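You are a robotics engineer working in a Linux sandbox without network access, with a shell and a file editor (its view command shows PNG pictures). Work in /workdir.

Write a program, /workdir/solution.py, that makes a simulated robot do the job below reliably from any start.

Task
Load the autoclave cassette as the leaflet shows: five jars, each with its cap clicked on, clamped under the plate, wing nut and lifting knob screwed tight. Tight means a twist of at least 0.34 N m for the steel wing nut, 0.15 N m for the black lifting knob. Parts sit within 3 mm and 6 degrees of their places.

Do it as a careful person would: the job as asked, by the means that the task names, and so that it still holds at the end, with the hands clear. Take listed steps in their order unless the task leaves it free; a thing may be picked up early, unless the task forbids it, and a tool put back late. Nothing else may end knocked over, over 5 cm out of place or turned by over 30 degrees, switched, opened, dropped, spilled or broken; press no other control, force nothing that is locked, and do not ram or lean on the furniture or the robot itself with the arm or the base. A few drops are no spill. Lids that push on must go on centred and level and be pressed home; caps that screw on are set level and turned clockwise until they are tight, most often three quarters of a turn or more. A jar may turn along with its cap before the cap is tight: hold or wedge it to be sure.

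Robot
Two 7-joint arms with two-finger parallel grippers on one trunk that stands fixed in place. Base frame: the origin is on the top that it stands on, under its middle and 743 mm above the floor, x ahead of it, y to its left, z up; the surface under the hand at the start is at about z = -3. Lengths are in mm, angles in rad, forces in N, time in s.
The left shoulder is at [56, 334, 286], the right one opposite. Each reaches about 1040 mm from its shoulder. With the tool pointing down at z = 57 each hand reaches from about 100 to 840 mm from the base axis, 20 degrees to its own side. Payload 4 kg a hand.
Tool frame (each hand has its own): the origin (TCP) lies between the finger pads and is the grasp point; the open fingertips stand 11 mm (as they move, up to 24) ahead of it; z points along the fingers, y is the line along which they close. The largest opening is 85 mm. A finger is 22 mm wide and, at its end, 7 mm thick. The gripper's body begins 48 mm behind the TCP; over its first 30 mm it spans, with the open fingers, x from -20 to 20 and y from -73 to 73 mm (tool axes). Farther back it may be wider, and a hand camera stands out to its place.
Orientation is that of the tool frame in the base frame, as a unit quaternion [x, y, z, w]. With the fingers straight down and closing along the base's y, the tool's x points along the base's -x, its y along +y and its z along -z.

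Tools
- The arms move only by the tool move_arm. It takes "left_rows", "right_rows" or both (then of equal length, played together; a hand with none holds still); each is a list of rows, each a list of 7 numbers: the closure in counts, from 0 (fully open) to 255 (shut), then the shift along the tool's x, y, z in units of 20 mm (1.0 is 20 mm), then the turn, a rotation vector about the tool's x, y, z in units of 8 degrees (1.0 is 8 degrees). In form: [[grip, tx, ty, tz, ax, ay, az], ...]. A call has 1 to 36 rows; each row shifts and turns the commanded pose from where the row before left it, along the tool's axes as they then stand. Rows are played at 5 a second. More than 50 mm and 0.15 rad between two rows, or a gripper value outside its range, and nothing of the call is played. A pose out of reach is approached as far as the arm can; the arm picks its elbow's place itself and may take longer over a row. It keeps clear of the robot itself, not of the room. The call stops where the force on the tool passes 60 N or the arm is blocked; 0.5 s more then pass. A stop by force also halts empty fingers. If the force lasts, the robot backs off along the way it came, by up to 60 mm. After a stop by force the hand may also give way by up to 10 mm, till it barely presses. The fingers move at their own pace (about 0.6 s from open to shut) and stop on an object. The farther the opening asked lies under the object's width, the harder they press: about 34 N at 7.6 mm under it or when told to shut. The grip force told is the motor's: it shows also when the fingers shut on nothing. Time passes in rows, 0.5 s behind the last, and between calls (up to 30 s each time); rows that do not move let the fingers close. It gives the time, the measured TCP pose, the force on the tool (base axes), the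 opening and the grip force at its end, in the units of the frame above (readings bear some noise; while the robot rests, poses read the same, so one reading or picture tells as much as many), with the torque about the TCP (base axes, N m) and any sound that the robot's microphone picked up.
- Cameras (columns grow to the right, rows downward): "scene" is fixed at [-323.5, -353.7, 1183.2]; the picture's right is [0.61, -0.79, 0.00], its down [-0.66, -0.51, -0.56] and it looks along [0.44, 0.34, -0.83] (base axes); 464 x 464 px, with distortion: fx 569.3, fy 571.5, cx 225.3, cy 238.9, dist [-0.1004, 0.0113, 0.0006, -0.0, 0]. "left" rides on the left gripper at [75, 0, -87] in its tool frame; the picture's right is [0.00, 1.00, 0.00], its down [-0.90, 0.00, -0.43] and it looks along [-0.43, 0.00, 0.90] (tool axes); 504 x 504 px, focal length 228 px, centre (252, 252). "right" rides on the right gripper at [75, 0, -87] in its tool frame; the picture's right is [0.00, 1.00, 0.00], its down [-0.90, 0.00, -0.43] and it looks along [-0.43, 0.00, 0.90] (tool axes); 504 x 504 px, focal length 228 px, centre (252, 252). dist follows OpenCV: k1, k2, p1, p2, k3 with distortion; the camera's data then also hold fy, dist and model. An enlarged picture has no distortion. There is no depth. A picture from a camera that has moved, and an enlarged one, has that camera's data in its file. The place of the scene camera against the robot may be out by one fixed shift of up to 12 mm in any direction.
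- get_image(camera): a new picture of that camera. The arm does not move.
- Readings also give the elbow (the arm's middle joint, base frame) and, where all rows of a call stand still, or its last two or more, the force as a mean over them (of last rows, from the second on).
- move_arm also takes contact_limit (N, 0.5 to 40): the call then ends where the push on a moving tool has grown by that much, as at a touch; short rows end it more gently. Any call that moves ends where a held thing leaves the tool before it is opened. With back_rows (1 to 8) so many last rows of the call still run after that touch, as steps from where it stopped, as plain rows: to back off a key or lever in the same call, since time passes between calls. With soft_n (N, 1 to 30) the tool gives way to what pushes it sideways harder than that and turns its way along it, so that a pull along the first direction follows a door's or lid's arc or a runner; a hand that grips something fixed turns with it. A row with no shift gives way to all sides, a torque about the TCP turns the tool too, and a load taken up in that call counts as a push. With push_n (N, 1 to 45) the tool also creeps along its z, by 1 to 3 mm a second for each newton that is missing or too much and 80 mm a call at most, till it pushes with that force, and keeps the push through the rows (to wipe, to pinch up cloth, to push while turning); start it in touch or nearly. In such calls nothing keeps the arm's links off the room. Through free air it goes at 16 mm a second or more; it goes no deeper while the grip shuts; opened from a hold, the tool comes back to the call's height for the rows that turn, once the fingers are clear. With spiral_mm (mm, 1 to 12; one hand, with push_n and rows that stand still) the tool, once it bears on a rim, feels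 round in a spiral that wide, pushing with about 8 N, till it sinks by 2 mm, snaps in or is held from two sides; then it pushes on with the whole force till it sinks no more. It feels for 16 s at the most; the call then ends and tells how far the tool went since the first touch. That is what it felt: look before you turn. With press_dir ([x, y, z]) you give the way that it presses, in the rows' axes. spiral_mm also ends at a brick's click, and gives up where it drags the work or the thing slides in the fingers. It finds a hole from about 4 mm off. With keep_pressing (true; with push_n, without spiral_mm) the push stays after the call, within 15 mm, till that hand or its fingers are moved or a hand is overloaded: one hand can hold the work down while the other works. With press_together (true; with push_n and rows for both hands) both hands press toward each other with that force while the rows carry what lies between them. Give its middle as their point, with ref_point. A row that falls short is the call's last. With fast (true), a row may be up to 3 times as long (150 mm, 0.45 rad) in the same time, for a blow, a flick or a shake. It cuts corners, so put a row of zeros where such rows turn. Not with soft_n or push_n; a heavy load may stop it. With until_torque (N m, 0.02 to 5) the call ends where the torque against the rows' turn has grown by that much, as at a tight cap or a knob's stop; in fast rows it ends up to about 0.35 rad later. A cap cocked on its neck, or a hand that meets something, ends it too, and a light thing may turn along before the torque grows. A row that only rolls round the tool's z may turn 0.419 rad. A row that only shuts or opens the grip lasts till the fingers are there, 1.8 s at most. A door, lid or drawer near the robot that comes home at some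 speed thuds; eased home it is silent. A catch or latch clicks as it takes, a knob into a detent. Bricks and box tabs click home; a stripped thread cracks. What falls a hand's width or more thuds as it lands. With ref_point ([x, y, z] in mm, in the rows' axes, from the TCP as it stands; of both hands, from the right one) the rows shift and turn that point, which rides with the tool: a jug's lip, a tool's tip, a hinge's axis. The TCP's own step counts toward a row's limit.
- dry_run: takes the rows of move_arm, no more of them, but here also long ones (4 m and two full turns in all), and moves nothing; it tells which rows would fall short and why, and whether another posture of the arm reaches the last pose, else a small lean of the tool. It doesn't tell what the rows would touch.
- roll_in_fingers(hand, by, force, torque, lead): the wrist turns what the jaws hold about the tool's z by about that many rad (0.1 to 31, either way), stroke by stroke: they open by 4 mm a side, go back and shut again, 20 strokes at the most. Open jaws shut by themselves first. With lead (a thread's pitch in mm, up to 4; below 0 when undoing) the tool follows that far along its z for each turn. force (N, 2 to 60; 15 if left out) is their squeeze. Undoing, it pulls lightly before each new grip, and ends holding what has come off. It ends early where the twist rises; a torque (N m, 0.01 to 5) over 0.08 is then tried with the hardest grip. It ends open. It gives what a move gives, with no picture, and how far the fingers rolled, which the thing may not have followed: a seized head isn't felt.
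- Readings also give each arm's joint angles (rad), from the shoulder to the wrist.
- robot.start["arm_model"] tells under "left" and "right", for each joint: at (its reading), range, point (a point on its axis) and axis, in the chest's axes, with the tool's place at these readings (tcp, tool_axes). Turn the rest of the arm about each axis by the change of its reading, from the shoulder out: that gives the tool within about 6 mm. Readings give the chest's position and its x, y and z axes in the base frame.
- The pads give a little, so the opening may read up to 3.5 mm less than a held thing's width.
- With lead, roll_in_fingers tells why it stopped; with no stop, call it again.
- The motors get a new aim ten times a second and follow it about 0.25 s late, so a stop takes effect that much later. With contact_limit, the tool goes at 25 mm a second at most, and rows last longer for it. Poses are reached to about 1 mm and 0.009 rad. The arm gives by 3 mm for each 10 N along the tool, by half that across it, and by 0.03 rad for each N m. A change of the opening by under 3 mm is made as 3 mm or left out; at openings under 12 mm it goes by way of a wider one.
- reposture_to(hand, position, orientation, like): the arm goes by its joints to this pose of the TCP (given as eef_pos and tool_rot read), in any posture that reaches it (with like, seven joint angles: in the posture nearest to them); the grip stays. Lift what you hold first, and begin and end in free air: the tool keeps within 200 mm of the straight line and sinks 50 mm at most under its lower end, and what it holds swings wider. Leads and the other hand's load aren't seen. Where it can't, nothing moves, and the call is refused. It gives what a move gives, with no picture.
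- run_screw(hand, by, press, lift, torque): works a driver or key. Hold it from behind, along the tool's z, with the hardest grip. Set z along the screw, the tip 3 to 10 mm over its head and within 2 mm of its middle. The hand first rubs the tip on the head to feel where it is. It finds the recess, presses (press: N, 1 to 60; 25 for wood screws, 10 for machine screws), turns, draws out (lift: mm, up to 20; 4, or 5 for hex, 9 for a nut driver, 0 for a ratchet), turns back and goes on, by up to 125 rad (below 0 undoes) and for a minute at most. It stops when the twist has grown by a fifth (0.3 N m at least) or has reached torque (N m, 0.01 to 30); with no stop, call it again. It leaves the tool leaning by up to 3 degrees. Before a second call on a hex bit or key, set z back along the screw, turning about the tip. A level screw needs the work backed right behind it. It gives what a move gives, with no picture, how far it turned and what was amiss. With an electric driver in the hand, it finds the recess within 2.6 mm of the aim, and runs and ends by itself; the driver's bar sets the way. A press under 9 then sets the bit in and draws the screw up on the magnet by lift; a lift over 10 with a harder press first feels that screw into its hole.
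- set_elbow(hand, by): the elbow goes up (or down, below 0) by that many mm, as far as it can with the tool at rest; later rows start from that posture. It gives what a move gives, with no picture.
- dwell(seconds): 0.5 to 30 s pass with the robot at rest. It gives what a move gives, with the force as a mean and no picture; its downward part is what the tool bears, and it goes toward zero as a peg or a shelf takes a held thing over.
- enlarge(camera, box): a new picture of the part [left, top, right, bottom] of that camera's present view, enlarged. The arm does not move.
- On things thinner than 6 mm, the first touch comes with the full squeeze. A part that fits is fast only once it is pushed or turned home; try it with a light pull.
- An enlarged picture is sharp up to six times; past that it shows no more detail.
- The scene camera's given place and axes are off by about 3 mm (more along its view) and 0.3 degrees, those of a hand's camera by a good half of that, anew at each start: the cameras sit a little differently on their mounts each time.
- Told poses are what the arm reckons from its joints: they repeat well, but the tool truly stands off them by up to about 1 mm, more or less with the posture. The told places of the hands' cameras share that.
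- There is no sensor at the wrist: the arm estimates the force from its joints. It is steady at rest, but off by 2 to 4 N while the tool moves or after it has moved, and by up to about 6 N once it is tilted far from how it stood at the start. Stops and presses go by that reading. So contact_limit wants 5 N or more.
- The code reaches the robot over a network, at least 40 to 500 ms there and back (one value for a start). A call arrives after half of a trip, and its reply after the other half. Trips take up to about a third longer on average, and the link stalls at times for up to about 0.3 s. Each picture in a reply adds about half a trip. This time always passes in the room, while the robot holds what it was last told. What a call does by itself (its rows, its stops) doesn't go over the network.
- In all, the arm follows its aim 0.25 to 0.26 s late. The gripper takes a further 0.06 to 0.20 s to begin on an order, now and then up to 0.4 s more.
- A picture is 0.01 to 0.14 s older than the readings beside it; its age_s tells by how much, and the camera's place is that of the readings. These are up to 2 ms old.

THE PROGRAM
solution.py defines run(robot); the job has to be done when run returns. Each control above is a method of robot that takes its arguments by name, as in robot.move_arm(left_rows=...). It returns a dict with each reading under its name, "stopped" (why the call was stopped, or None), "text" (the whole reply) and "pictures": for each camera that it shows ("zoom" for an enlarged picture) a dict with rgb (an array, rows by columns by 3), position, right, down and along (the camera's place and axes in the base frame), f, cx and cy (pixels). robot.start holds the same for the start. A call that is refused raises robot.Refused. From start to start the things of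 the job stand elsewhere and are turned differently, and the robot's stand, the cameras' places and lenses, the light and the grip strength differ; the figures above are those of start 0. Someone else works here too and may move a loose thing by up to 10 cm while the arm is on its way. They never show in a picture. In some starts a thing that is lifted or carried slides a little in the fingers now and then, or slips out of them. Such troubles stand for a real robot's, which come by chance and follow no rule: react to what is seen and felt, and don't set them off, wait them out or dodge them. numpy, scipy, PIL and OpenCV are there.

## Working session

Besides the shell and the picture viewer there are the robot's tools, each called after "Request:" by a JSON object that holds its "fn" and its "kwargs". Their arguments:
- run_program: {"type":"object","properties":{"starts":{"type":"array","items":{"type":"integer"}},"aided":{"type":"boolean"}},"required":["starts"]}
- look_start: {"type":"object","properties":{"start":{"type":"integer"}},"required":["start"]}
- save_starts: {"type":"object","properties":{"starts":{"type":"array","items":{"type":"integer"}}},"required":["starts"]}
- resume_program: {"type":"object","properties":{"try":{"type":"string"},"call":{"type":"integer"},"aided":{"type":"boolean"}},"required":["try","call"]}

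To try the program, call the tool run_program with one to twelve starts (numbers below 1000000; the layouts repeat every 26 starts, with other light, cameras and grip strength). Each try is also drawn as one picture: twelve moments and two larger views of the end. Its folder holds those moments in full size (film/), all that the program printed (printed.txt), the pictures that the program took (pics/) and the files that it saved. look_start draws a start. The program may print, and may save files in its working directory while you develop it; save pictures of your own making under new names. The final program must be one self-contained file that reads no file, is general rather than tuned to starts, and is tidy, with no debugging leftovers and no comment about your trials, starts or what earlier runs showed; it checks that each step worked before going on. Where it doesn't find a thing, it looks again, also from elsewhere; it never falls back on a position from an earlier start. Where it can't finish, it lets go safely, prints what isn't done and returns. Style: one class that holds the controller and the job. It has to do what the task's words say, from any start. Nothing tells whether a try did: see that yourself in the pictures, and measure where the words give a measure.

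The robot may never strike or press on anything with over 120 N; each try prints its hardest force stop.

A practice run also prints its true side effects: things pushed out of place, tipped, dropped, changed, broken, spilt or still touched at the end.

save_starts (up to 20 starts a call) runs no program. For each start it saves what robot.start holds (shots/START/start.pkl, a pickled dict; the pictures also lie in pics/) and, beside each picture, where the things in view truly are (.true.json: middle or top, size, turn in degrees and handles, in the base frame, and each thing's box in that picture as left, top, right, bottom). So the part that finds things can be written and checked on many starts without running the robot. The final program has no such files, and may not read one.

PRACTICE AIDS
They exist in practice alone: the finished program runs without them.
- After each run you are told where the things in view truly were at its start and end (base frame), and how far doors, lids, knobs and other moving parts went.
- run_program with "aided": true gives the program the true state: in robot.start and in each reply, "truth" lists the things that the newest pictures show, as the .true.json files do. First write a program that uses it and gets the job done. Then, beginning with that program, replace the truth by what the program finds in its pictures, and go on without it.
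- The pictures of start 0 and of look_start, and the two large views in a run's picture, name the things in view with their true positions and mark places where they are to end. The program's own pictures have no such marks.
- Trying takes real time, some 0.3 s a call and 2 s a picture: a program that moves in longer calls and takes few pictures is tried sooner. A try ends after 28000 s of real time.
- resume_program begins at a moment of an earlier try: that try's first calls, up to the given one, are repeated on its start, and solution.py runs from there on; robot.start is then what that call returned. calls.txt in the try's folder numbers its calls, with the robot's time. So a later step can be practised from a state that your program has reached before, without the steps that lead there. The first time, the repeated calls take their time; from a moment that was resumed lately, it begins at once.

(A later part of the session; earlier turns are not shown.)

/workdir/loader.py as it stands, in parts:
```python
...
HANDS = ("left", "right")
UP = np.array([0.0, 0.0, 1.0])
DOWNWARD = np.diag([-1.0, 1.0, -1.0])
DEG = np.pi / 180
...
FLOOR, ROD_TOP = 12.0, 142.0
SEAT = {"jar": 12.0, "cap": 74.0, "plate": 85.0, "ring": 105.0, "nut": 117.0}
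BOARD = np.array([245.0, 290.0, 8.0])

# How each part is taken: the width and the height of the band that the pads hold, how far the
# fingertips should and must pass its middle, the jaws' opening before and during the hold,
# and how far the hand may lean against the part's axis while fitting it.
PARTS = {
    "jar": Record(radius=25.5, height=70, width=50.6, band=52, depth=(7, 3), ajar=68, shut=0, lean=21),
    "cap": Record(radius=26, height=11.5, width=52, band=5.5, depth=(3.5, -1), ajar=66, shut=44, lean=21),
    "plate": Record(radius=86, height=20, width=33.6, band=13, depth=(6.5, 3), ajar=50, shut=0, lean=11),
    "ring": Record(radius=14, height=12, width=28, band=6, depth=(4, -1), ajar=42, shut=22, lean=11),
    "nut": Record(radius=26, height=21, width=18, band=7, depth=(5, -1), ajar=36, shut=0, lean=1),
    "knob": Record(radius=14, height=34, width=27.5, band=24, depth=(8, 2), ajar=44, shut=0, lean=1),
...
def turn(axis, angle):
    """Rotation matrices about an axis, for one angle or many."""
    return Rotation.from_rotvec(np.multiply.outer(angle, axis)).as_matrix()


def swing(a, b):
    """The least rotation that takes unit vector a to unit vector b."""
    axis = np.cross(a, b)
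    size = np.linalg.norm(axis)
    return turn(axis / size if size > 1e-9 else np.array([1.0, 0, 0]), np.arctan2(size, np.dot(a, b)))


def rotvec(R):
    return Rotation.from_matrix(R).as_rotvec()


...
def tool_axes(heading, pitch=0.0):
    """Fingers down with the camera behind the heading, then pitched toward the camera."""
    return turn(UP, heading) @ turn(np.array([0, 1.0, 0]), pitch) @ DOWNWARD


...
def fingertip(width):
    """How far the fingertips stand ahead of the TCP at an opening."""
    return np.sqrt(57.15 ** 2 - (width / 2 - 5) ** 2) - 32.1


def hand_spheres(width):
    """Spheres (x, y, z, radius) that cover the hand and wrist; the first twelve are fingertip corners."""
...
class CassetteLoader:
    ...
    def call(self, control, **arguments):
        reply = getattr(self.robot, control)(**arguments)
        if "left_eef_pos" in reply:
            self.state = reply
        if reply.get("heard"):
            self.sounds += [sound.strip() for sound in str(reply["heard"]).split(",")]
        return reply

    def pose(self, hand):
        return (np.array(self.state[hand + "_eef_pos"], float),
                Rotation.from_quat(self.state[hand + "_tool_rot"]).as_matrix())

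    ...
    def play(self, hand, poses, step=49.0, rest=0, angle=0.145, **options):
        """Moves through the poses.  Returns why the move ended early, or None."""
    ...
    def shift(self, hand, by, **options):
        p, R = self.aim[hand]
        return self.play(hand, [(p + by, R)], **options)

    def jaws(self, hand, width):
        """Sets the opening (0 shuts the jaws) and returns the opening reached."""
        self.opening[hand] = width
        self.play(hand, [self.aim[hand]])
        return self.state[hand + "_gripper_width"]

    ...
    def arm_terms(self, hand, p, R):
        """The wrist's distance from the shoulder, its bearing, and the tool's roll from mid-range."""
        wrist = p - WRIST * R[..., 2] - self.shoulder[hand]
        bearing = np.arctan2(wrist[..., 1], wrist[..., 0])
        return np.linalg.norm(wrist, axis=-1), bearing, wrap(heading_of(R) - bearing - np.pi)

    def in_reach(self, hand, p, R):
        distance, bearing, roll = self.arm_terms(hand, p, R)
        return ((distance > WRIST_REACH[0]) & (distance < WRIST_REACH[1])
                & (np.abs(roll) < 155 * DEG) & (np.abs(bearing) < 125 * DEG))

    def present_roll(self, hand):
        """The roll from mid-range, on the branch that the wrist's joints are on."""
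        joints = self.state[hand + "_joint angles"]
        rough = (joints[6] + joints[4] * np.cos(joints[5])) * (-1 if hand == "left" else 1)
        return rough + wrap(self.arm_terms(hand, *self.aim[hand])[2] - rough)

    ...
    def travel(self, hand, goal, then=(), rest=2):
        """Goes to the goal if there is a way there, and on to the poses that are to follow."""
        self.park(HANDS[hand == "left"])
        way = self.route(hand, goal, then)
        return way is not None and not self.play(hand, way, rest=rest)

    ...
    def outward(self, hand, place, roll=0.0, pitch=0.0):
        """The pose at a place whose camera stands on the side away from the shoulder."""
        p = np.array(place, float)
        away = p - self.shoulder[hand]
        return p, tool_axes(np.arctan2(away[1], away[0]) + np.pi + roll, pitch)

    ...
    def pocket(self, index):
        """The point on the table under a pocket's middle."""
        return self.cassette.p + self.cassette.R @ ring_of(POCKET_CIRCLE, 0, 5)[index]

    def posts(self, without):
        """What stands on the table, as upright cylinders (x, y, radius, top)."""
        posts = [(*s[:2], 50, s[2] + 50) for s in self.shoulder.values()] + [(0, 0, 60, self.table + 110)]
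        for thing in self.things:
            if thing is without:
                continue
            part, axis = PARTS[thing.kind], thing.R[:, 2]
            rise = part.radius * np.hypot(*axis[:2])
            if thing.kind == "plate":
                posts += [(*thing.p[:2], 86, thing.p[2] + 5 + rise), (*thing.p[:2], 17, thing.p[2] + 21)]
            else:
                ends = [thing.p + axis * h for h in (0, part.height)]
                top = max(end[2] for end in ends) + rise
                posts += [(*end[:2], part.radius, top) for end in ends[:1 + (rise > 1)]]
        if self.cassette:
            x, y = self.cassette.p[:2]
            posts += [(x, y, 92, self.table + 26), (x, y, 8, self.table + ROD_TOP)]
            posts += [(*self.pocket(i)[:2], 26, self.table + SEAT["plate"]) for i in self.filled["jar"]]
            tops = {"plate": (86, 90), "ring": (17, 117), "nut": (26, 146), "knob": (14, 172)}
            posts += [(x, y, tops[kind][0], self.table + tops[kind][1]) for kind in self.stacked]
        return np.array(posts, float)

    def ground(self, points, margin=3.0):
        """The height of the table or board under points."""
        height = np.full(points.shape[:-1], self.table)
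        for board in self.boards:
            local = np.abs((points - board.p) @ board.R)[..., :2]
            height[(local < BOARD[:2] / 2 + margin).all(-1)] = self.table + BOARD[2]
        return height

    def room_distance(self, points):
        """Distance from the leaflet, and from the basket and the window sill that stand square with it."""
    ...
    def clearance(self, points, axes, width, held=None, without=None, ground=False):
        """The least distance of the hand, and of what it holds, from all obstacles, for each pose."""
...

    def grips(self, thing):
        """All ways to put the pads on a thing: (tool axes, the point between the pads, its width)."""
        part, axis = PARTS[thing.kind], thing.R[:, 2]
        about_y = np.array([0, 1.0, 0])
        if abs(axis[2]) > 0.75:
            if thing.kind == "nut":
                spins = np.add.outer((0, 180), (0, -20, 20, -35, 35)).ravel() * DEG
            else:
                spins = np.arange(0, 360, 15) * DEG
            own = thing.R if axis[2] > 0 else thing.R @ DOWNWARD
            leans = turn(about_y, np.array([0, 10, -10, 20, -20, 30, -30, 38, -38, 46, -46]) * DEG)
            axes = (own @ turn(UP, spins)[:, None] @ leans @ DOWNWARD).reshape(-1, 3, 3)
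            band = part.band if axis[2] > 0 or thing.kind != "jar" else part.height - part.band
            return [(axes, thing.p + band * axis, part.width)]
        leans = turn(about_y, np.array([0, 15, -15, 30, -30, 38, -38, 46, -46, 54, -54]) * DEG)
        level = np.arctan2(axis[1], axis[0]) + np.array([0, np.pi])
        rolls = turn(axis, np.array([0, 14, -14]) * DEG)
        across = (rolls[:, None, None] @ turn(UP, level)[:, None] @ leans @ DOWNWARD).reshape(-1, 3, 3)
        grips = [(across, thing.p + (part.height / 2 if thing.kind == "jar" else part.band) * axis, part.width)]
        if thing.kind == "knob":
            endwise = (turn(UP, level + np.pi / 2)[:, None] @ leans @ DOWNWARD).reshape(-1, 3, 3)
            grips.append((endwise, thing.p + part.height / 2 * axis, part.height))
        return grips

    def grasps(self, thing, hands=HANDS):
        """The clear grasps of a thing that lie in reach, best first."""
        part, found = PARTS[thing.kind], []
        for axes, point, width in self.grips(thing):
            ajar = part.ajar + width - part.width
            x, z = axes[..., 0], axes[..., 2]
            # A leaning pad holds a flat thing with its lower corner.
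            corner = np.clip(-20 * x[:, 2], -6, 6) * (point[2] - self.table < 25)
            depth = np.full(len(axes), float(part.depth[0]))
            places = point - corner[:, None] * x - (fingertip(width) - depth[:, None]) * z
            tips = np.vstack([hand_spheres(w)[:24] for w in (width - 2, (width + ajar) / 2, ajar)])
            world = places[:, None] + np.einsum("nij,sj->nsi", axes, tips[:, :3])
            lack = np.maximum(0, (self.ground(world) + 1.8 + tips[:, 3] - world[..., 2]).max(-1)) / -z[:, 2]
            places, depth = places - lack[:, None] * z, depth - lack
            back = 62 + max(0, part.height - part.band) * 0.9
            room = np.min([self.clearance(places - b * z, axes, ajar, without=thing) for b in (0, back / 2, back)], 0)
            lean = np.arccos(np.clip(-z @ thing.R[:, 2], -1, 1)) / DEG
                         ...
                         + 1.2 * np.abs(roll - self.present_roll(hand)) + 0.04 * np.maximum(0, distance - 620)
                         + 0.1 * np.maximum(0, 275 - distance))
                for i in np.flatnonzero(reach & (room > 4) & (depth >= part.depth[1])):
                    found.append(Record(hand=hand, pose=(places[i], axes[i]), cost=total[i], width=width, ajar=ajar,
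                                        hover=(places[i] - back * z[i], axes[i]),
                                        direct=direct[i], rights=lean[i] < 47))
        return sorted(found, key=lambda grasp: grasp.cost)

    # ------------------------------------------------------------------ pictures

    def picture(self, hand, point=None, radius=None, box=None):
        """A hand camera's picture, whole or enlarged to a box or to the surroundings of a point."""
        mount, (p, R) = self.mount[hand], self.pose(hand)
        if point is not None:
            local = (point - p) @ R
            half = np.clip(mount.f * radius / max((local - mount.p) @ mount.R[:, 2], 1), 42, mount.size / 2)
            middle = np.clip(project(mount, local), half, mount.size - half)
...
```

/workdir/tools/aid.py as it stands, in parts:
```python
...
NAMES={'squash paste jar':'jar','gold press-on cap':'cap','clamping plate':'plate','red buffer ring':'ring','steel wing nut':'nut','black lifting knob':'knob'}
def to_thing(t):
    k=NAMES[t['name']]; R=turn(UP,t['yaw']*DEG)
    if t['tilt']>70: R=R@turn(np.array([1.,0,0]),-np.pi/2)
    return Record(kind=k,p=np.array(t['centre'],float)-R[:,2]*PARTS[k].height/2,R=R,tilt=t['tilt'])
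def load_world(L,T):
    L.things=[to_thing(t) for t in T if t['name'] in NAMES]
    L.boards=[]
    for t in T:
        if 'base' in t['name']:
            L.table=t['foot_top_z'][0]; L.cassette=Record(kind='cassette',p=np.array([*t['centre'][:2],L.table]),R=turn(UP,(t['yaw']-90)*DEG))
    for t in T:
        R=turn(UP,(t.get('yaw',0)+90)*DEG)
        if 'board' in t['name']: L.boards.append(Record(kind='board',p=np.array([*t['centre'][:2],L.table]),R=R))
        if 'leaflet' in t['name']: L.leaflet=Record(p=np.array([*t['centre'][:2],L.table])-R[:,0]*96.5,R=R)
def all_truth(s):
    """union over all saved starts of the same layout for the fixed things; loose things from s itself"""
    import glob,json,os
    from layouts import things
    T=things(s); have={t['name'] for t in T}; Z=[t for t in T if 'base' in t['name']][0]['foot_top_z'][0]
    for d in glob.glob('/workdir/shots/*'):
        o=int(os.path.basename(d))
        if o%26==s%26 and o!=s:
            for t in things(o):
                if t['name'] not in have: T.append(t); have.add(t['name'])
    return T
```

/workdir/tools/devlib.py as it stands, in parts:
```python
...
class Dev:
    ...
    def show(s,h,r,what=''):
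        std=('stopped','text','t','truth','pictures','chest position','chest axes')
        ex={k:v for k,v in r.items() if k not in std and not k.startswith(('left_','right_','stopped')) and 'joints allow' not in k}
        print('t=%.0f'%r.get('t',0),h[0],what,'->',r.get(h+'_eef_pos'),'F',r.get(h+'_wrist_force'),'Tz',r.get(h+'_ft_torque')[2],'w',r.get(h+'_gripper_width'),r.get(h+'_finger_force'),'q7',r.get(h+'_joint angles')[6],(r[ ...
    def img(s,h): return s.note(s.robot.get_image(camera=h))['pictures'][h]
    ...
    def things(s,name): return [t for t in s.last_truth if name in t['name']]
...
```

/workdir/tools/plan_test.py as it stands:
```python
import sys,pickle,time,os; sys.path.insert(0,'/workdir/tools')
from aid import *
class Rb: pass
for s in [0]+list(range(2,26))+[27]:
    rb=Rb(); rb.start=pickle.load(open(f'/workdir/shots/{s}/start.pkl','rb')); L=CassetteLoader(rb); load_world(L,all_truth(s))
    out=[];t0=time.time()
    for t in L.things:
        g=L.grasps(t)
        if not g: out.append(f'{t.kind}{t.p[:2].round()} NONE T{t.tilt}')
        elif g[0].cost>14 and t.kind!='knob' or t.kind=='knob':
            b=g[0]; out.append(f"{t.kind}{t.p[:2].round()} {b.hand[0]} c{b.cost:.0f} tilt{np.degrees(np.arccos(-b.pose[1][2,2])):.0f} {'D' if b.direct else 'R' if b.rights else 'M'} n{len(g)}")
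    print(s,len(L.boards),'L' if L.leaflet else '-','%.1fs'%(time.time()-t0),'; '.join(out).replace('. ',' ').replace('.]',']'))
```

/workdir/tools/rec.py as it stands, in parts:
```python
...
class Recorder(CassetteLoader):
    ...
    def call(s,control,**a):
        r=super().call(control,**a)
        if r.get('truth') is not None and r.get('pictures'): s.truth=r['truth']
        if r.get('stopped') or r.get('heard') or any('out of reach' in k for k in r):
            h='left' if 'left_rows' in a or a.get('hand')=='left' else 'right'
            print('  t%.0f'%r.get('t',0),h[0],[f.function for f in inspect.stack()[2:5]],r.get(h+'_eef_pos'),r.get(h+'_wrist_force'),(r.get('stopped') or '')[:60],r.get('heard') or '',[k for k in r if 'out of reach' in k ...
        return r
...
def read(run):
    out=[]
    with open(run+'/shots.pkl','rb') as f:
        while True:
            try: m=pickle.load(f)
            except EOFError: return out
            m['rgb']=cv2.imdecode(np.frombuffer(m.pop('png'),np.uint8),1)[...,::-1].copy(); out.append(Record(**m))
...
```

View /workdir/out/m1.png

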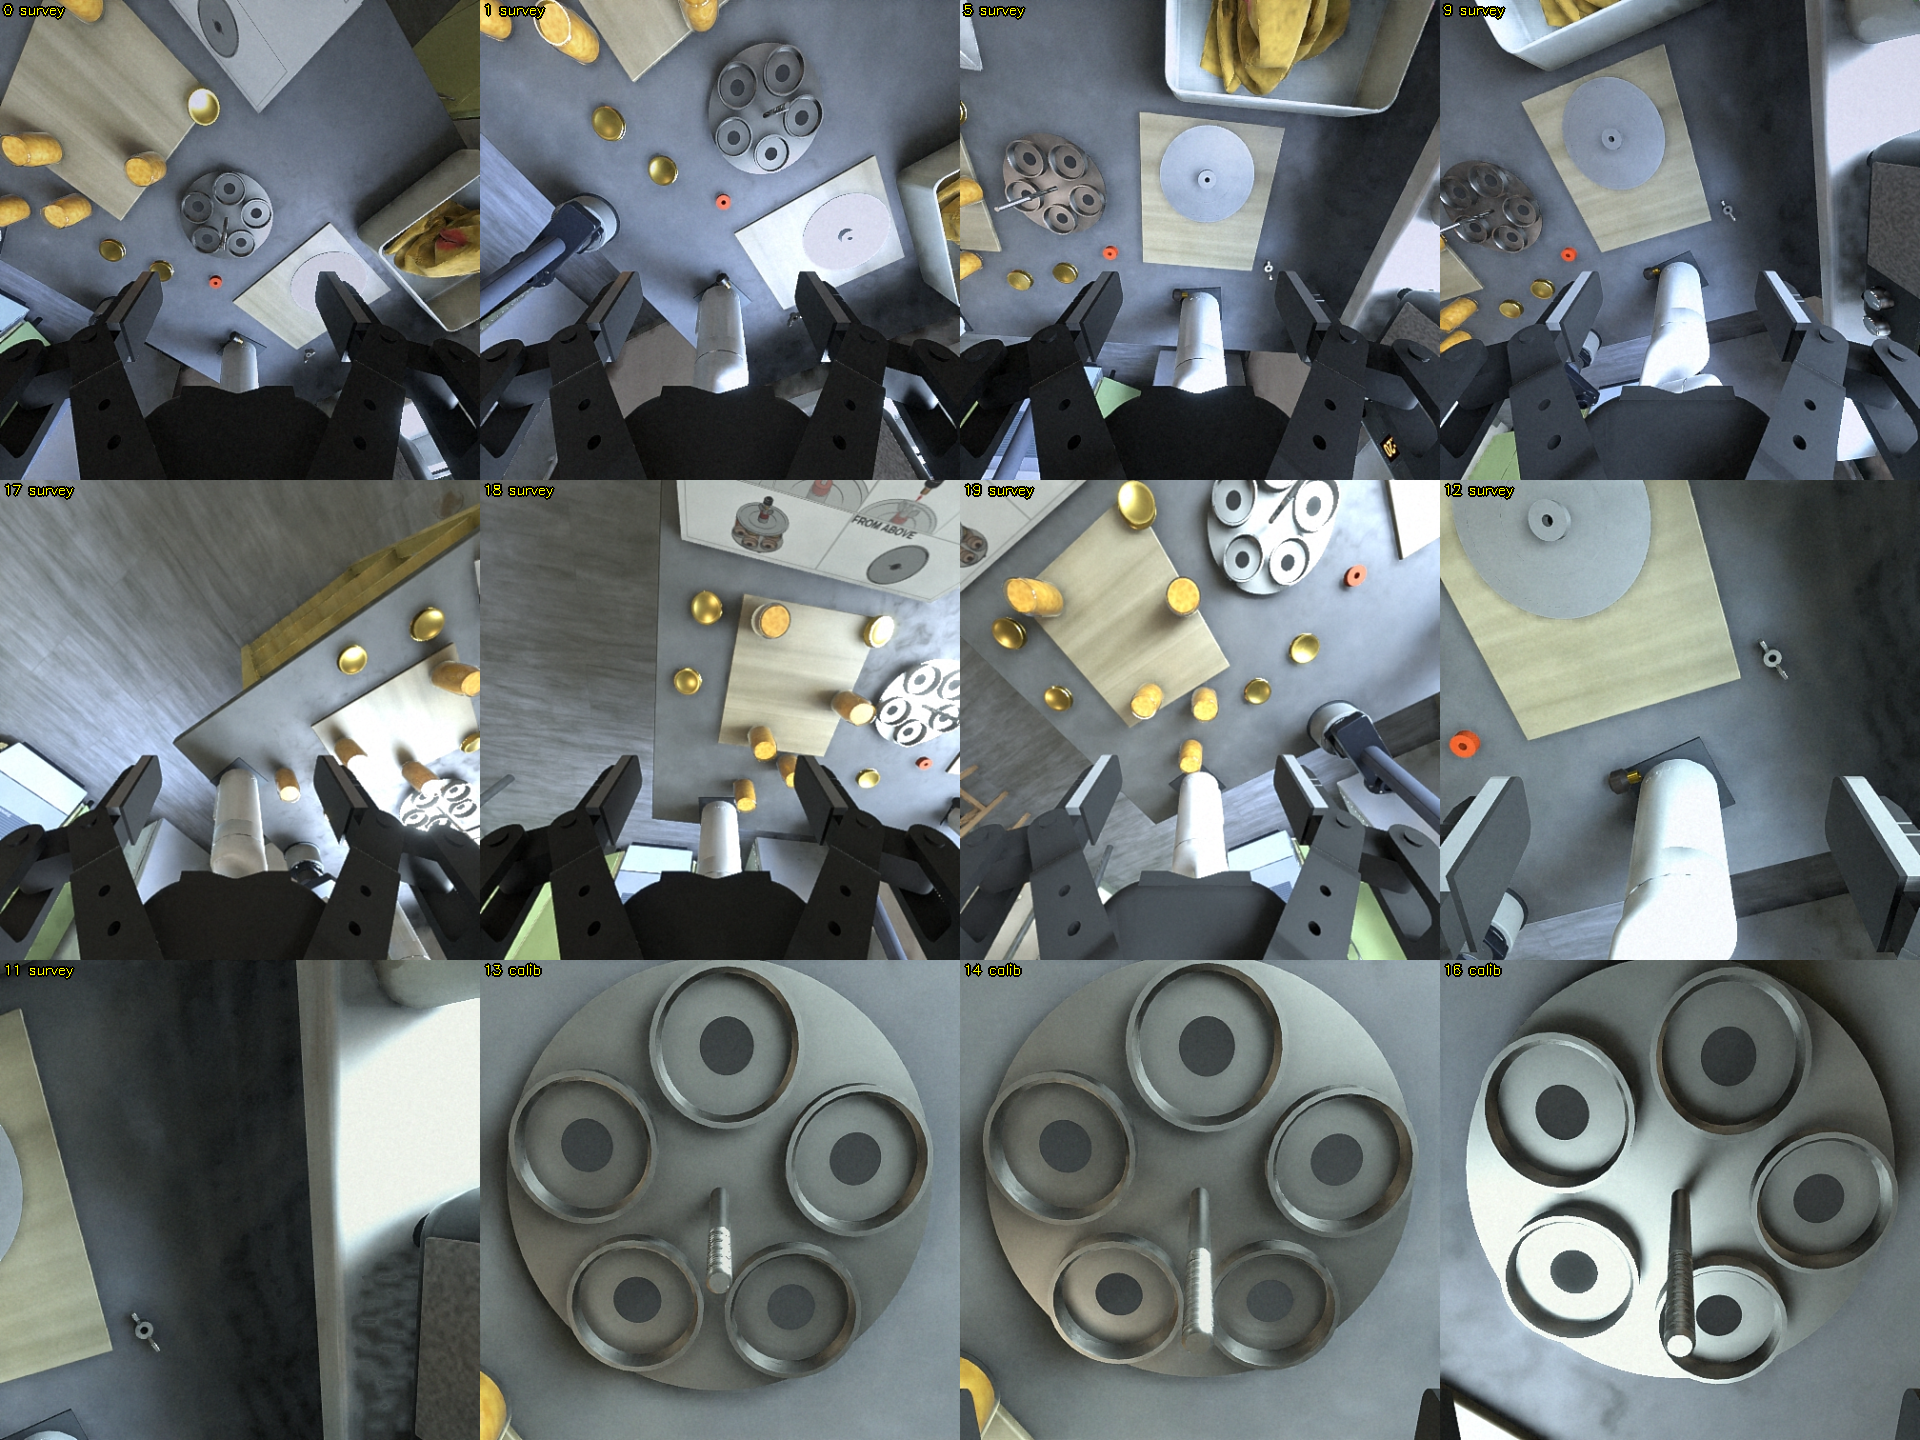

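```bash
cd /workdir && python3 - <<'E'
s=open('loader.py').read()
a=s.index('    def grips(self, thing):'); b=s.index('    # ------------------------------------------------------------------ pictures')
s=s[:a]+'''    def grips(self, thing):
        """All ways to put the pads on a thing: (tool axes, point between the pads, width, opening, penalty)."""
        part, axis = PARTS[thing.kind], thing.R[:, 2]

        def fan(frame, spins, leans=(0, 10, 20, 30, 38, 46)):
            leans = turn(SIDEWAYS, np.unique([*leans, *np.negative(leans)]) * DEG)
            spins = turn(UP, np.add.outer((0, 180), spins).ravel() * DEG)
            return (frame @ spins[:, None] @ leans @ DOWNWARD).reshape(-1, 3, 3)

        if abs(axis[2]) < 0.75:
            level, leans = turn(UP, np.arctan2(axis[1], axis[0])), (0, 15, 30, 38, 46, 54)
            middle = thing.p + part.height / 2 * axis
            point = thing.p + part.band * axis if thing.kind == "knob" else middle
            grips = [(fan(turn(axis, roll * DEG) @ level, [0], leans), point, part.width, part.ajar, abs(roll) / 2)
                     for roll in (0, 14, -14)]
            if thing.kind == "knob":
                grips += [(fan(level, [90], leans), middle, part.height, 50, 70),
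                          (fan(level, [18, -18, 32, -32, 72, -72], leans), point, part.width, 54, 45)]
            return grips
        own = thing.R if axis[2] > 0 else thing.R @ DOWNWARD
        point = thing.p + part.band * axis
        if thing.kind == "nut":
            return [(fan(own, [0]), point, part.width, part.ajar, 0),
                    (fan(own, [20, -20, 35, -35]), point, part.width, part.ajar, 4),
                    (fan(own, [90]), thing.p + 15 * axis, 2 * part.radius, 66, 15)]
        # One of the spins runs along the nearest board's edge.
        board = min(self.boards, key=lambda board: np.linalg.norm(board.p - thing.p), default=self.cassette)
        return [(fan(swing(UP, own[:, 2]) @ board.R, np.arange(0, 180, 15)), point, part.width, part.ajar, 0)]

    def posture_cost(self, hand, places, axes, roll_wanted=0.0):
        distance, _, roll = self.arm_terms(hand, places, axes)
        return (0.8 * (roll - roll_wanted) ** 2 + 8 * np.maximum(0, np.abs(roll) - 2)
                + 1.2 * np.abs(roll - self.present_roll(hand)) * (roll_wanted == 0)
                + 0.04 * np.maximum(0, distance - 620) + 0.1 * np.maximum(0, 275 - distance))

    def grasps(self, thing, hands=HANDS):
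        """The clear grasps of a thing that lie in reach, best first.

        A direct grasp lets the hand fit the thing at once; a righting one lets it stand the thing up.
        """
        part, found = PARTS[thing.kind], []
        for axes, point, width, ajar, penalty in self.grips(thing):
            x, z = axes[..., 0], axes[..., 2]
            # A leaning pad holds a flat thing with its lower corner.
            corner = np.clip(-20 * x[:, 2], -6, 6) * (part.height < 25)
            places = point - corner[:, None] * x - (fingertip(width) - part.depth[0]) * z
            tips = np.vstack([hand_spheres(w)[:24] for w in (width - 2, (width + ajar) / 2, ajar)])
            world = places[:, None] + np.einsum("nij,sj->nsi", axes, tips[:, :3])
            lack = np.maximum(0, (self.ground(world) + 1.8 + tips[:, 3] - world[..., 2]).max(-1)) / -z[:, 2]
            places, depth = places - lack[:, None] * z, part.depth[0] - lack
            back = 62 + max(0, part.height - part.band) * 0.9
            room = np.min([self.clearance(places - b * z, axes, ajar, without=thing) for b in (0, back / 2, back)], 0)
            lean = np.arccos(np.clip(-z @ thing.R[:, 2], -1, 1)) / DEG
            tilt = np.arccos(np.clip(-z[:, 2], -1, 1)) / DEG
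            direct = (lean < part.lean) & (penalty == 0) & ((part.lean > 5) | (tilt < 3)) & (depth >= 0)
            righting = (lean < 62) & (penalty < 70)
            cost = (np.where(direct, 0.5 * lean, np.where(righting, 25 + np.maximum(0, lean - 45), 70)) + penalty
                    + 0.12 * tilt + 1.5 * lack + 0.04 * np.maximum(0, 25 - room) ** 2)
            for hand in hands:
                reach = self.in_reach(hand, places, axes) & self.in_reach(hand, places - back * z, axes)
                total = cost + 5 * self.parked[hand] + self.posture_cost(hand, places, axes)
                for i in np.flatnonzero(reach & (room > 3) & (depth >= part.depth[1])):
                    found.append(Record(hand=hand, pose=(places[i], axes[i]), hover=(places[i] - back * z[i], axes[i]),
                                        point=point, width=width, ajar=ajar, cost=total[i],
                                        direct=direct[i], righting=righting[i]))
        return sorted(found, key=lambda grasp: grasp.cost)

    def placings(self, hand, feet, lying=False, roll_wanted=0.0):
        """The clear tool poses that set the held thing's foot on one of the points, best first."""
        held, R = self.held[hand], self.aim[hand][1]
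        axis = R @ held.R[:, 2]
        wanted = axis * [1, 1, 0] / np.hypot(*axis[:2]) if lying else UP
        axes = turn(UP, np.arange(0, 360, 6 if len(feet) == 1 else 15) * DEG) @ swing(axis, wanted) @ R
        places = (np.array(feet)[:, None] - axes @ held.p).reshape(-1, 3)
        axes = np.tile(axes, (len(feet), 1, 1))
        reach = self.in_reach(hand, places, axes) & self.in_reach(hand, places + 60 * UP, axes)
        places, axes = places[reach], axes[reach]
        room = np.min([self.clearance(places - b * axes[..., 2], axes, held.width + RELEASE) for b in (0, 30, 60)], 0)
        cost = (self.posture_cost(hand, places, axes, roll_wanted) + 0.08 * np.maximum(0, 25 - room) ** 2
                + 0.01 * np.linalg.norm(places - self.aim[hand][0], axis=-1))
        on_rod = np.linalg.norm((feet[0] - self.cassette.p)[:2]) < 10
        return [(places[i], axes[i]) for i in np.argsort(cost) if on_rod or room[i] > 2]

    def free_spots(self, hand, radius):
        """Level, empty places near the cassette where the hand can take a thing from straight above."""
        frame = self.leaflet.R if self.leaflet else np.eye(3)
        grid = np.mgrid[-150:121:30, -360:361:30, 0:1].reshape(3, -1).T
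        spots = self.cassette.p + grid @ frame.T
        posts = self.posts(None)
        room = (np.linalg.norm(spots[:, None, :2] - posts[:, :2], axis=-1) - posts[:, 2]).min(-1)
        away = np.linalg.norm((spots - self.shoulder[hand])[:, :2], axis=-1)
        spots[:, 2] = self.ground(spots, radius + 18)
        good = ((spots[:, 2] == self.ground(spots, -radius - 18)) & (room > max(radius + 10, 50))
                & (away > 275) & (away < 560) & (self.room_distance(spots + 60 * UP) > 70))
        return spots[good][np.argsort(-np.minimum(room[good], 90), kind="stable")][:30]

'''+s[b:]
s=s.replace('''DOWNWARD = np.diag''','''SIDEWAYS = np.array([0.0, 1.0, 0.0])
DOWNWARD = np.diag''').replace("turn(np.array([0, 1.0, 0]), pitch)","turn(SIDEWAYS, pitch)")
s=s.replace('''def ground(self, points, margin=3.0)''','''def ground(self, points, margin=1.5)''')
s=s.replace('''(*s[:2], 50, s[2] + 50)''','''(*s[:2], 46, s[2] + 50)''')
s=s.replace('''band=6, depth=(4, -1), ajar=42''','''band=6, depth=(4, -2.5), ajar=42''').replace('''band=7, depth=(5, -1), ajar=36''','''band=7, depth=(5, -3.5), ajar=34''')
s=s.replace('''BOARD = np.array([245.0, 290.0, 8.0])
''','''BOARD = np.array([245.0, 290.0, 8.0])
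PITCH = 1.25
RELEASE = 11.0                # how much wider than a thing the jaws open to let it go
''')
s+='''
    # ------------------------------------------------------- picking and placing

    def lower(self, hand, goal, force=8.0, step=4.5):
        """Moves to a point in a straight line and stops at a touch."""
        return self.play(hand, [(goal, self.aim[hand][1])], step=step, contact_limit=force)

    def foot(self, hand):
        """Where the held thing's foot is."""
        p, R = self.pose(hand)
        return p + R @ self.held[hand].p

    def sink(self, hand, height, **options):
        """Lowers the held thing's foot toward a height over the table.  Returns how far short it stopped."""
        p, R = self.aim[hand]
        drop = (p + R @ self.held[hand].p)[2] - self.table - height
        self.lower(hand, p - max(drop, 1.0) * UP, **options)
        return self.foot(hand)[2] - self.table - height

    def holding(self, hand):
        """Whether the thing is still between the fingers."""
        held = self.held[hand]
        if held and self.state[hand + "_gripper_width"] < max(held.width - 6, self.opening[hand] + 0.9):
            print(f"the {held.kind} has left the fingers")
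            self.held[hand] = None
        return self.held[hand] is not None

    def approach(self, thing):
        """Brings a camera over a thing, on the way to a grasp that the arm can make."""
        grasps = self.grasps(thing)
        for hand in dict.fromkeys(grasp.hand for grasp in grasps):
            tried = []
            for grasp in (grasp for grasp in grasps if grasp.hand == hand):
                p, R = grasp.hover
                if len(tried) == 10 or any(np.linalg.norm(rotvec(R.T @ other)) < 0.3 for other in tried):
                    continue
                tried.append(R)
                self.opening[hand] = grasp.ajar
                for offset in ((-70, 0, -25), (0, 55, -35), (0, -55, -35), (0, 0, -45)):
                    view = (p + R @ offset, R)
                    if self.in_reach(hand, *view) and self.travel(hand, view, [grasp.hover, grasp.pose]):
                        return grasp
        return None

    def pick(self, thing):
        """Measures a thing from two sides, grips it and lifts it.  Returns the hand, or None."""
        grasp = self.approach(thing)
        if grasp is None:
            print(f"no way to the {thing.kind}")
            return None
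        hand, part = grasp.hand, PARTS[thing.kind]
        pictures = []
        for _ in range(4):
            pictures = pictures[-2:] + [self.picture(hand, thing.p + thing.R[:, 2] * part.height / 2,
                                                     max(part.radius, part.height / 2) + 28)]
            if not self.locate(thing, pictures):
                return None
            p, R = self.aim[hand]
            nearest = sorted(self.grasps(thing, [hand])[:40],
                             key=lambda g: g.cost + 12 * np.linalg.norm(rotvec(R.T @ g.pose[1])))
            grasp = next((g for g in nearest[:12] if self.hover(g)), None)
            if grasp is None:
                return None
            if len(pictures) > 1 and np.linalg.norm(grasp.hover[0] - p) < 12:
                break
        goal, R = grasp.pose
        if self.lower(hand, goal):
            if np.linalg.norm(self.aim[hand][0] - goal) > 4.5:
                self.play(hand, [grasp.hover])
                return None
            self.shift(hand, -R[:, 2] * (fingertip(grasp.width) - fingertip(grasp.ajar) + 1))
        width = self.jaws(hand, part.shut)
        p, R = self.pose(hand)
        # Closing, the pads centre the thing and turn its axis into their own plane.
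        own, point = R.T @ thing.R, (grasp.point - p) @ R * [1, 0, 1]
        square = own[:, 2] * ([1, 0, 1] if abs(own[1, 2]) < 0.75 else [0, 1, 0])
        own = swing(own[:, 2], square / np.linalg.norm(square)) @ own
        held = Record(kind=thing.kind, p=point + own @ thing.R.T @ (thing.p - grasp.point), R=own, width=grasp.width,
                      direct=grasp.direct, righting=grasp.righting)
        if not -5 < width - grasp.width < (2.5 if grasp.direct else 14):
            print(f"the jaws stopped at {width} mm on the {thing.kind}")
            self.jaws(hand, grasp.ajar)
            self.play(hand, [grasp.hover])
            return None
        held.width = max(held.width, width)
        self.held[hand] = held
        self.things = [other for other in self.things if other is not thing]
        self.play(hand, [(self.aim[hand][0] + 10 * UP, grasp.pose[1]), (grasp.hover[0] + 10 * UP, grasp.pose[1])], 20)
        return hand if self.holding(hand) else None

    def release(self, hand, back=60.0):
        """Lets the held thing go and draws the hand back.  Returns the thing as it was left."""
        held, (p, R) = self.held[hand], self.pose(hand)
        self.jaws(hand, held.width + RELEASE)
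        self.held[hand] = None
        self.shift(hand, -back * self.aim[hand][1][:, 2], step=20)
        return Record(kind=held.kind, p=p + R @ held.p, R=R @ held.R)

    def set_down(self, hand):
        """Puts the held thing on a free spot: upright if the grip allows, else lying so that it can be righted."""
        held, part = self.held[hand], PARTS[self.held[hand].kind]
        self.measure_held(hand)
        spots = self.free_spots(hand, part.radius)
        for lying in (False, True)[not held.righting:] if len(spots) else ():
            asked = 0
            for p, R in self.placings(hand, spots + UP * part.radius * lying, lying)[::3]:
                left = Record(kind=held.kind, p=p + R @ held.p, R=R @ held.R)
                if lying and not any(grasp.cost < 48 for grasp in self.grasps(left, [hand])[:1]):
                    continue
                if self.travel(hand, (p + 30 * UP, R), [(p, R), (p - 60 * R[:, 2], R)], rest=1):
                    self.lower(hand, p - 4 * UP, force=6.0, step=2.5)
                    self.things.append(self.release(hand))
                    return True
                asked += 1
                if asked == 12 or not self.holding(hand):
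                    break
            if not self.held[hand]:
                return False
        raise RuntimeError(f"there is no place to put the {held.kind} down")

    def fetch(self, kind):
        """Gets a thing of this kind into a hand, held so that it can be fitted.  Returns the hand."""
        misses = 0
        for _ in range(12):
            known = [thing for thing in self.things if thing.kind == kind]
            if not known:
                self.search(kind)
                continue
            thing = min(known, key=lambda t: min([g.cost for g in self.grasps(t)[:1]] + [200]))
            hand = self.pick(thing)
            if hand and self.held[hand].direct:
                return hand
            if not (hand and self.set_down(hand)):
                misses += 1
                self.look_again(thing, thoroughly=misses % 3 == 0)
        raise RuntimeError(f"no {kind} could be picked up")

    def deliver(self, hand, target, above, roll_wanted=0.0):
        """Brings the held thing's foot to a height over a target in the cassette, after a look at both."""
        held = self.held[hand]
        for _ in range(3):
            before = target()
            for p, R in self.placings(hand, [before], roll_wanted=roll_wanted)[:36:3]:
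                aside = R[:, 0] * [1, 1, 0] * max(75, PARTS[held.kind].radius + 60)
                view = p - aside + UP * (self.table + ROD_TOP + 22 - before[2])
                if any(self.travel(hand, (place, R), [(p + above * UP, R), (p, R)]) for place in (view, view + aside)):
                    break
                if not self.holding(hand):
                    return False
            else:
                return False
            if not (self.holding(hand) and self.measure_held(hand) and self.check_cassette(hand)):
                return False
            if np.linalg.norm(target() - before) < 8:
                R = swing(R @ held.R[:, 2], UP) @ R
                hover = target() + above * UP - R @ held.p
                level = (np.r_[hover[:2], max(hover[2], self.aim[hand][0][2])], R)
                return not self.play(hand, [level, level, (hover, R)], step=35, rest=2)
        return False

    def seat_jar(self, hand, index):
        if not self.deliver(hand, lambda: self.pocket(index) + FLOOR * UP, 26):
            return False
        if self.sink(hand, FLOOR - 5, step=4) > 10 or not self.holding(hand):
            return False
        self.release(hand)
        self.filled["jar"].add(index)
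        return True

    def seat_cap(self, hand, index):
        if not self.deliver(hand, lambda: self.pocket(index) + SEAT["cap"] * UP, 18):
            return False
        self.sounds.clear()
        for force in (15.0, 26.0):
            short = self.sink(hand, SEAT["cap"] - 12, force=force, step=2) - 12
            if "snap" in self.sounds or not self.holding(hand):
                break
        print("cap", short, self.sounds)
        if "snap" not in self.sounds:
            return False
        self.release(hand)
        self.filled["cap"].add(index)
        return True

    def slip_on(self, hand, depth, roll_wanted=0.0):
        """Slips the held part over the rod and lowers it until it rests, by no less than the depth."""
        seat = SEAT.get(self.held[hand].kind, ROD_TOP - 10)
        if not self.deliver(hand, lambda: self.cassette.p + seat * UP, ROD_TOP + 8 - seat, roll_wanted):
            return False
        entered = min(depth, 5)
        self.sink(hand, ROD_TOP - 9, force=6.0, step=2)
        if self.holding(hand) and self.foot(hand)[2] > self.table + ROD_TOP - entered:
            self.play(hand, [self.aim[hand]], push_n=8.0, spiral_mm=4.0)
            self.aim[hand] = (self.pose(hand)[0], self.aim[hand][1])
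        for force in (8.0, 14.0):
            if not self.holding(hand) or self.foot(hand)[2] > self.table + ROD_TOP - entered:
                return False
            self.aim[hand] = (self.aim[hand][0], self.aim[hand][1])
            if self.sink(hand, seat - 4, force=force, step=4) + seat - 4 < ROD_TOP - depth:
                return self.holding(hand)
        return False

    def seat_loose(self, hand, _):
        """The plate or the ring, which rest on what is under them."""
        kind = self.held[hand].kind
        if not self.slip_on(hand, ROD_TOP - SEAT[kind] - 3):
            return False
        self.release(hand, 75)
        self.stacked.append(kind)
        return True

    # ------------------------------------------------------------------ screwing

    def roll(self, hand, angle, sink=0.0):
        """Turns the upright hand clockwise.  Returns two readings of the twist against it."""
        p, R = self.aim[hand]
        n = int(abs(angle) / 1.6) + 1
        self.play(hand, [(p - UP * sink * t, R @ turn(UP, angle * t)) for t in np.arange(1, n + 1) / n], angle=0.41)
        lag = rotvec(self.pose(hand)[1].T @ self.aim[hand][1])[2]
        return np.array([self.state[hand + "_ft_torque"][2], lag / 0.03])

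    def seat_nut(self, hand, _):
        """Runs the wing nut down in half turns and tightens it in small steps."""
        if not self.slip_on(hand, 12, roll_wanted=np.pi / 2):
            return False
        self.stacked.append("nut")
        self.held[hand] = None
        level = self.table + SEAT["nut"] + 4.5 + fingertip(PARTS["nut"].width)
        readings, twists = [], [0.0, 0.0]
        for _ in range(30):
            left = np.pi
            while left > 1e-6:
                step = min(left, np.clip((NUT_TWIST - max(twists[-2:])) * 2.2, 8 * DEG, 60 * DEG))
                readings.append(self.roll(hand, step, PITCH * step / (2 * np.pi)))
                twists.append(np.mean(readings[-1] - np.median(readings[:20], 0)))
                print("nut", _, round(step / DEG), readings[-1].round(2), round(twists[-1], 2), self.state[hand + "_gripper_width"])
                left -= step
                if np.mean(twists[-3:]) > NUT_TWIST - 0.05:
                    self.jaws(hand, 62)
                    self.shift(hand, 60 * UP)
                    return True
            self.jaws(hand, 62)
            self.roll(hand, -np.pi, self.aim[hand][0][2] - level)
            self.jaws(hand, 0)
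        raise RuntimeError("the wing nut does not come tight")

    def seat_knob(self, hand, _):
        if not self.slip_on(hand, 2):
            return False
        self.stacked.append("knob")
        self.held[hand] = None
        for _ in range(3):
            reply = self.call("roll_in_fingers", hand=hand, by=31.0, force=20.0, torque=KNOB_TWIST, lead=PITCH)
            print(reply["text"][-700:])
        self.opening[hand] = self.state[hand + "_gripper_width"]
        self.aim[hand] = self.pose(hand)
        self.jaws(hand, 50)
        self.shift(hand, 60 * UP)
        return True

    # ------------------------------------------------------------------- the job

    def fit(self, kind, seat, index=None):
        for _ in range(5):
            hand = self.fetch(kind)
            if seat(hand, index):
                return
            self.shift(hand, UP * max(20, self.table + 260 - self.aim[hand][0][2]), step=20)
            if not (self.holding(hand) and self.set_down(hand)):
                self.search(kind)
        raise RuntimeError(f"the {kind} could not be fitted")

    def load(self):
        self.survey()
        for kind, seat in (("jar", self.seat_jar), ("cap", self.seat_cap)):
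            for index in range(5):
                if index not in self.filled[kind]:
                    self.fit(kind, seat, index)
        for kind, seat in (("plate", self.seat_loose), ("ring", self.seat_loose),
                           ("nut", self.seat_nut), ("knob", self.seat_knob)):
            if kind not in self.stacked:
                self.fit(kind, seat)
'''
s=s.replace('''PITCH = 1.25
''','''PITCH = 1.25
NUT_TWIST, KNOB_TWIST = 0.55, 0.3   # N m, with a margin over what counts as tight
''')
open('loader.py','w').write(s)
E
python3 - <<'E'
s=open('/workdir/tools/aid.py').read()
s=s.replace('''def to_thing(t):''','''def to_thing(t,boards=()):''').replace('''    return Record(kind=k,p''','''    elif t['tilt']>1 and boards:
        c=np.array(t['centre'],float); b=min(boards,key=lambda b:np.linalg.norm(b.p-c)); l=((c-b.p)@b.R)[:2]; d=np.abs(l)-BOARD[:2]/2
        n=np.maximum(d,0) if d.max()>0 else (d==d.max())*1.0; n=b.R@np.r_[n*np.sign(l),0]; n/=np.linalg.norm(n)
        R=turn(np.cross(UP,n),t['tilt']*DEG)@R
    return Record(kind=k,p''')
s=s.replace('''    L.things=[to_thing(t) for t in T if t['name'] in NAMES]
''','').replace('''def all_truth''','''    L.things=[to_thing(t,L.boards) for t in T if t['name'] in NAMES]
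def all_truth''')
open('/workdir/tools/aid.py','w').write(s)
E
python3 tools/plan_test.py
```

```text
Traceback (most recent call last):
  File "/workdir/tools/plan_test.py", line 11, in <module>
    b=g[0]; out.append(f"{t.kind}{t.p[:2].round()} {b.hand[0]} c{b.cost:.0f} tilt{np.degrees(np.arccos(-b.pose[1][2,2])):.0f} {'D' if b.direct else 'R' if b.rights else 'M'} n{len(g)}")
                                                                                                                                                           ^^^^^^^^
AttributeError: 'types.SimpleNamespace' object has no attribute 'rights'
```

```bash
cd /workdir && sed -i 's/b.rights/b.righting/' tools/plan_test.py && python3 tools/plan_test.py
```

```text
0 1 - 0.6s ring[  88 -255] l c40 tilt38 R n40; knob[ 212 -224] l c54 tilt40 R n157
2 1 L 0.6s knob[100 -77] l c38 tilt46 R n146
3 1 L 0.5s jar[ 38 452] l c32 tilt30 R n24; knob[ 159 -322] l c40 tilt46 R n63
4 0 L 0.6s jar[ 54 448] l c32 tilt30 R n25; cap[134 262] r c14 tilt10 D n78; knob[ 305 -233] r c37 tilt46 R n224
5 0 L 0.6s jar[ 72 445] l c32 tilt30 R n26; nut[ 298 -351] r c30 tilt10 R n61; knob[ 241 -135] l c38 tilt46 R n225
6 1 - 0.7s ring[ 314 -143] l c48 tilt20 R n2; nut[ 218 -141] l c41 tilt0 R n18; knob[ 147 -105] r c87 tilt15 M n101
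7 0 L 0.6s cap[93 13] l c25 tilt20 D n60; knob[ 260 -229] l c38 tilt46 R n157
8 1 L 0.6s cap[127 469] l c20 tilt20 D n59; knob[ 260 -255] l c43 tilt48 R n159
9 0 L 0.6s cap[197 424] l c20 tilt20 D n40; knob[ 143 -464] r c45 tilt46 R n35
10 1 L 0.6s jar[490 251] l c47 tilt15 R n31; cap[211 449] l c20 tilt20 D n59; cap[454 423] l c17 tilt0 D n37; knob[ 113 -214] l c38 tilt46 R n123
11 0 L 0.6s cap[166 377] r c20 tilt10 D n22; cap[96  8] l c23 tilt20 D n89; knob[ 322 -216] r c74 tilt0 M n174
12 0 L 0.6s cap[165 467] l c16 tilt20 D n58; knob[ 157 -246] l c36 tilt46 R n106
13 0 L 0.6s jar[180 456] l c16 tilt20 D n81; cap[164 338] r c17 tilt10 D n58; nut[ 463 -337] r c18 tiltnan D n77; knob[ 179 -187] l c37 tilt46 R n152
14 1 L 0.6s knob[ 428 -357] l c57 tilt40 R n116
15 1 - 0.6s knob[ 385 -429] r c74 tilt0 M n120
16 0 L 0.6s nut[ 149 -395] r c40 tilt30 R n7; knob[ 249 -178] l c37 tilt46 R n196
17 2 L 0.7s jar[519 586] l c44 tilt46 R n39; jar[155 463] l c16 tilt20 D n70; knob[  79 -213] l c37 tilt46 R n104
18 0 L 0.6s nut[ 178 -313] l c15 tilt0 D n54; knob[ 260 -427] l c45 tilt48 R n72
19 1 L 0.6s knob[ 282 -524] r c43 tilt38 R n76
20 1 L 0.6s ring[ 151 -475] r c31 tilt20 R n54; knob[ 235 -595] r c80 tilt0 M n17
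21 0 L 0.6s jar[173 454] l c16 tilt20 D n79; knob[ 233 -177] r c51 tilt40 R n183
22 1 - 0.6s knob[ 82 -38] l c101 tilt46 R n57
23 1 - 0.6s ring[ 104 -236] l c16 tilt10 D n108; knob[ 177 -188] l c44 tilt38 R n139
24 0 L 0.6s nut[ 92 -43] l c34 tilt20 R n74; knob[ 198 -380] r c48 tilt30 R n46
25 0 L 0.7s cap[210 429] l c20 tilt20 D n62; knob[  81 -393] r c141 tilt38 M n1
27 1 L 0.7s nut[ 167 -490] r c35 tilt20 R n27; knob[ 107 -303] l c86 tilt54 R n20/workdir/tools/plan_test.py:11: RuntimeWarning: invalid value encountered in arccos
  b=g[0]; out.append(f"{t.kind}{t.p[:2].round()} {b.hand[0]} c{b.cost:.0f} tilt{np.degrees(np.arccos(-b.pose[1][2,2])):.0f} {'D' if b.direct else 'R' if b.righting else 'M'} n{len(g)}")
```

```bash
cd /workdir && python3 - <<'E'
s=open('loader.py').read()
s=s.replace('''    def pick(self, thing):''','''    def hover(self, grasp):
        self.opening[grasp.hand] = grasp.ajar
        return self.travel(grasp.hand, grasp.hover, [grasp.pose])

    def pick(self, thing):''')
open('loader.py','w').write(s)
E
cat > tools/aided.py <<'E'
"""dev only: the loader with truth in place of vision"""
from rec import *
import traceback
class Aided(Recorder):
    def note_truth(s):
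        for t in s.truth:
            if 'centre' not in t: continue
            s.T=[o for o in s.T if o['name']!=t['name'] or (t['name'] in NAMES and NAMES[t['name']] in('jar','cap') and np.linalg.norm(np.subtract(o['centre'],t['centre']))>30)]+[t]
    def survey(s):
        s.T=[]; s.note_truth(); base=[t for t in s.T if 'base' in t['name']][0]; C=np.array([*base['centre'][:2],base['foot_top_z'][0]])
        s.T=[base]; s.cassette=Record(p=C,R=np.eye(3)); s.table=C[2]; s.tag='survey'
        views=[('right',(450,-60,330)),('right',(250,-110,330)),('right',(370,C[1]-270,330)),('right',(260,C[1]-350,330)),('left',(270,540,330)),('left',(460,330,330)),('left',(290,130,330))]
        for i,(h,p) in enumerate(views):
            if not s.travel(h,s.outward(h,p)): print('no way',h,p)
            else:
                s.picture(h); s.note_truth()
                if h=='right' and i>0:
                    for b in ([20,20,280,280],[224,20,484,280],[122,124,382,384]): s.picture(h,box=b)
            if i in (3,6): s.calib(h,C)
        load_world(s,s.T); print([t.kind[0] for t in s.things],len(s.boards),s.leaflet is not None)
    def calib(s,h,C):
        s.tag='calib'
        for z,roll in ((185,-80),(300,-80),(300,80),(185,80)):
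            if not s.travel(h,s.outward(h,C+z*UP,roll*DEG)): print('no way calib',h,z,roll); continue
            s.picture(h,C+12*UP,105)
        s.jaws(h,0); s.lower(h,C+UP*(ROD_TOP+fingertip(0)-8),force=6.,step=1.5)
        print('touch',h,(s.pose(h)[0][2]-fingertip(0)-C[2]).round(2)); s.opening[h]=85; s.shift(h,40*UP)
        s.tag='survey'
    def nearest(s,kind,p):
        c=[to_thing(t,s.boards) for t in s.truth if NAMES.get(t['name'])==kind]
        return min(c,key=lambda t:np.linalg.norm(t.p-p),default=None)
    def locate(s,thing,pictures):
        t=s.nearest(thing.kind,thing.p)
        if t is None or np.linalg.norm(t.p-thing.p)>20: print('  MOVED',thing.kind,thing.p.round(),t and t.p.round(),'pic',len(pictures),'tcp',s.pose(pictures[0].hand)[0],'t',s.state['t']); return False
        thing.p,thing.R=t.p,t.R; return True
    def pick(s,thing):
        s.tag='pick '+thing.kind; h=super().pick(thing)
        print('t%.0f pick'%s.state['t'],thing.kind,thing.p.round(),h,h and ('D' if s.held[h].direct else 'R' if s.held[h].righting else 'M',s.state[h+'_gripper_width'],s.state[h+'_finger_force'])); return h
    def measure_held(s,h):
        held=s.held[h]; part=PARTS[held.kind]; p,R=s.pose(h); s.tag='held '+held.kind
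        s.picture(h,p+R@(held.p+held.R[:,2]*part.band),min(part.radius,30)+20)
        t=s.nearest(held.kind,p); c=[x for x in s.truth if NAMES.get(x['name'])==held.kind]
        if c:
            c=min(c,key=lambda x:np.linalg.norm(x['centre']-p)); mine=held.p+held.R[:,2]*part.height/2; d=(c['centre']-p)@R-mine
            if np.linalg.norm(d)>1.5 or held.direct and c['tilt']>1: print('  in hand',d.round(1),'tilt',c['tilt'],'mine %.0f'%np.degrees(np.arccos(min(1,(R@held.R)[2,2]))))
            held.p=held.p+d*[1,0,1]
        return True
    def check_cassette(s,h):
        s.tag='cassette '+s.held[h].kind; s.picture(h,s.cassette.p+50*UP,125)
        for t in s.truth:
            if 'base' in t['name']:
                p=np.array([*t['centre'][:2],s.table])
                if np.linalg.norm(p-s.cassette.p)>1.5: print('  cassette moved',p-s.cassette.p)
                s.cassette.p=p; s.cassette.R=turn(UP,(t['yaw']-90)*DEG)
        return True
    def release(s,h,back=60.):
        t=super().release(h,back); s.tag='left '+t.kind; s.picture(h,t.p+UP*PARTS[t.kind].height/2,max(PARTS[t.kind].radius,35)+25)
        o=s.nearest(t.kind,t.p); print('t%.0f released'%s.state['t'],t.kind,(t.p-s.table*UP).round(1),'true-mine',o and (o.p-t.p).round(1),o and o.tilt); return t
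    def search(s,kind):
        s.tag='search'; s.T=[t for t in s.T if t['name'] not in NAMES]
        for h,p in [('right',(250,-110,330)),('right',(370,s.cassette.p[1]-270,330)),('left',(460,330,330)),('left',(290,130,330))]:
            s.opening[h]=85
            if s.travel(h,s.outward(h,p)): s.picture(h); s.note_truth()
        load_world(s,s.T); s.things=[t for t in s.things if np.linalg.norm((t.p-s.cassette.p)[:2])>92]
    def look_again(s,thing,thoroughly): s.search(thing.kind)
def run(robot):
    L=Aided(robot)
    try: L.load()
    except Exception: traceback.print_exc(limit=-4)
    print('end',L.state['t'])
E
python3 - <<'E'
s=open('/workdir/tools/rec.py').read()
s=s.replace("""            print('  t%.0f'""","""            print('  t%.0f'""").replace("""or '')
        return r""","""or '',file=open('stops.txt','a'))
        return r""")
open('/workdir/tools/rec.py','w').write(s)
E
cat > solution.py <<'E'
import sys; sys.path.insert(0,'/workdir/tools')
import aided, contextlib
def run(robot):
    with open('log.txt','w',buffering=1) as f, contextlib.redirect_stdout(f), contextlib.redirect_stderr(f): aided.run(robot)
E
python3 -c "
import sys; sys.path.insert(0,'/workdir/tools'); import aided"
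```

```text
(no output)
```

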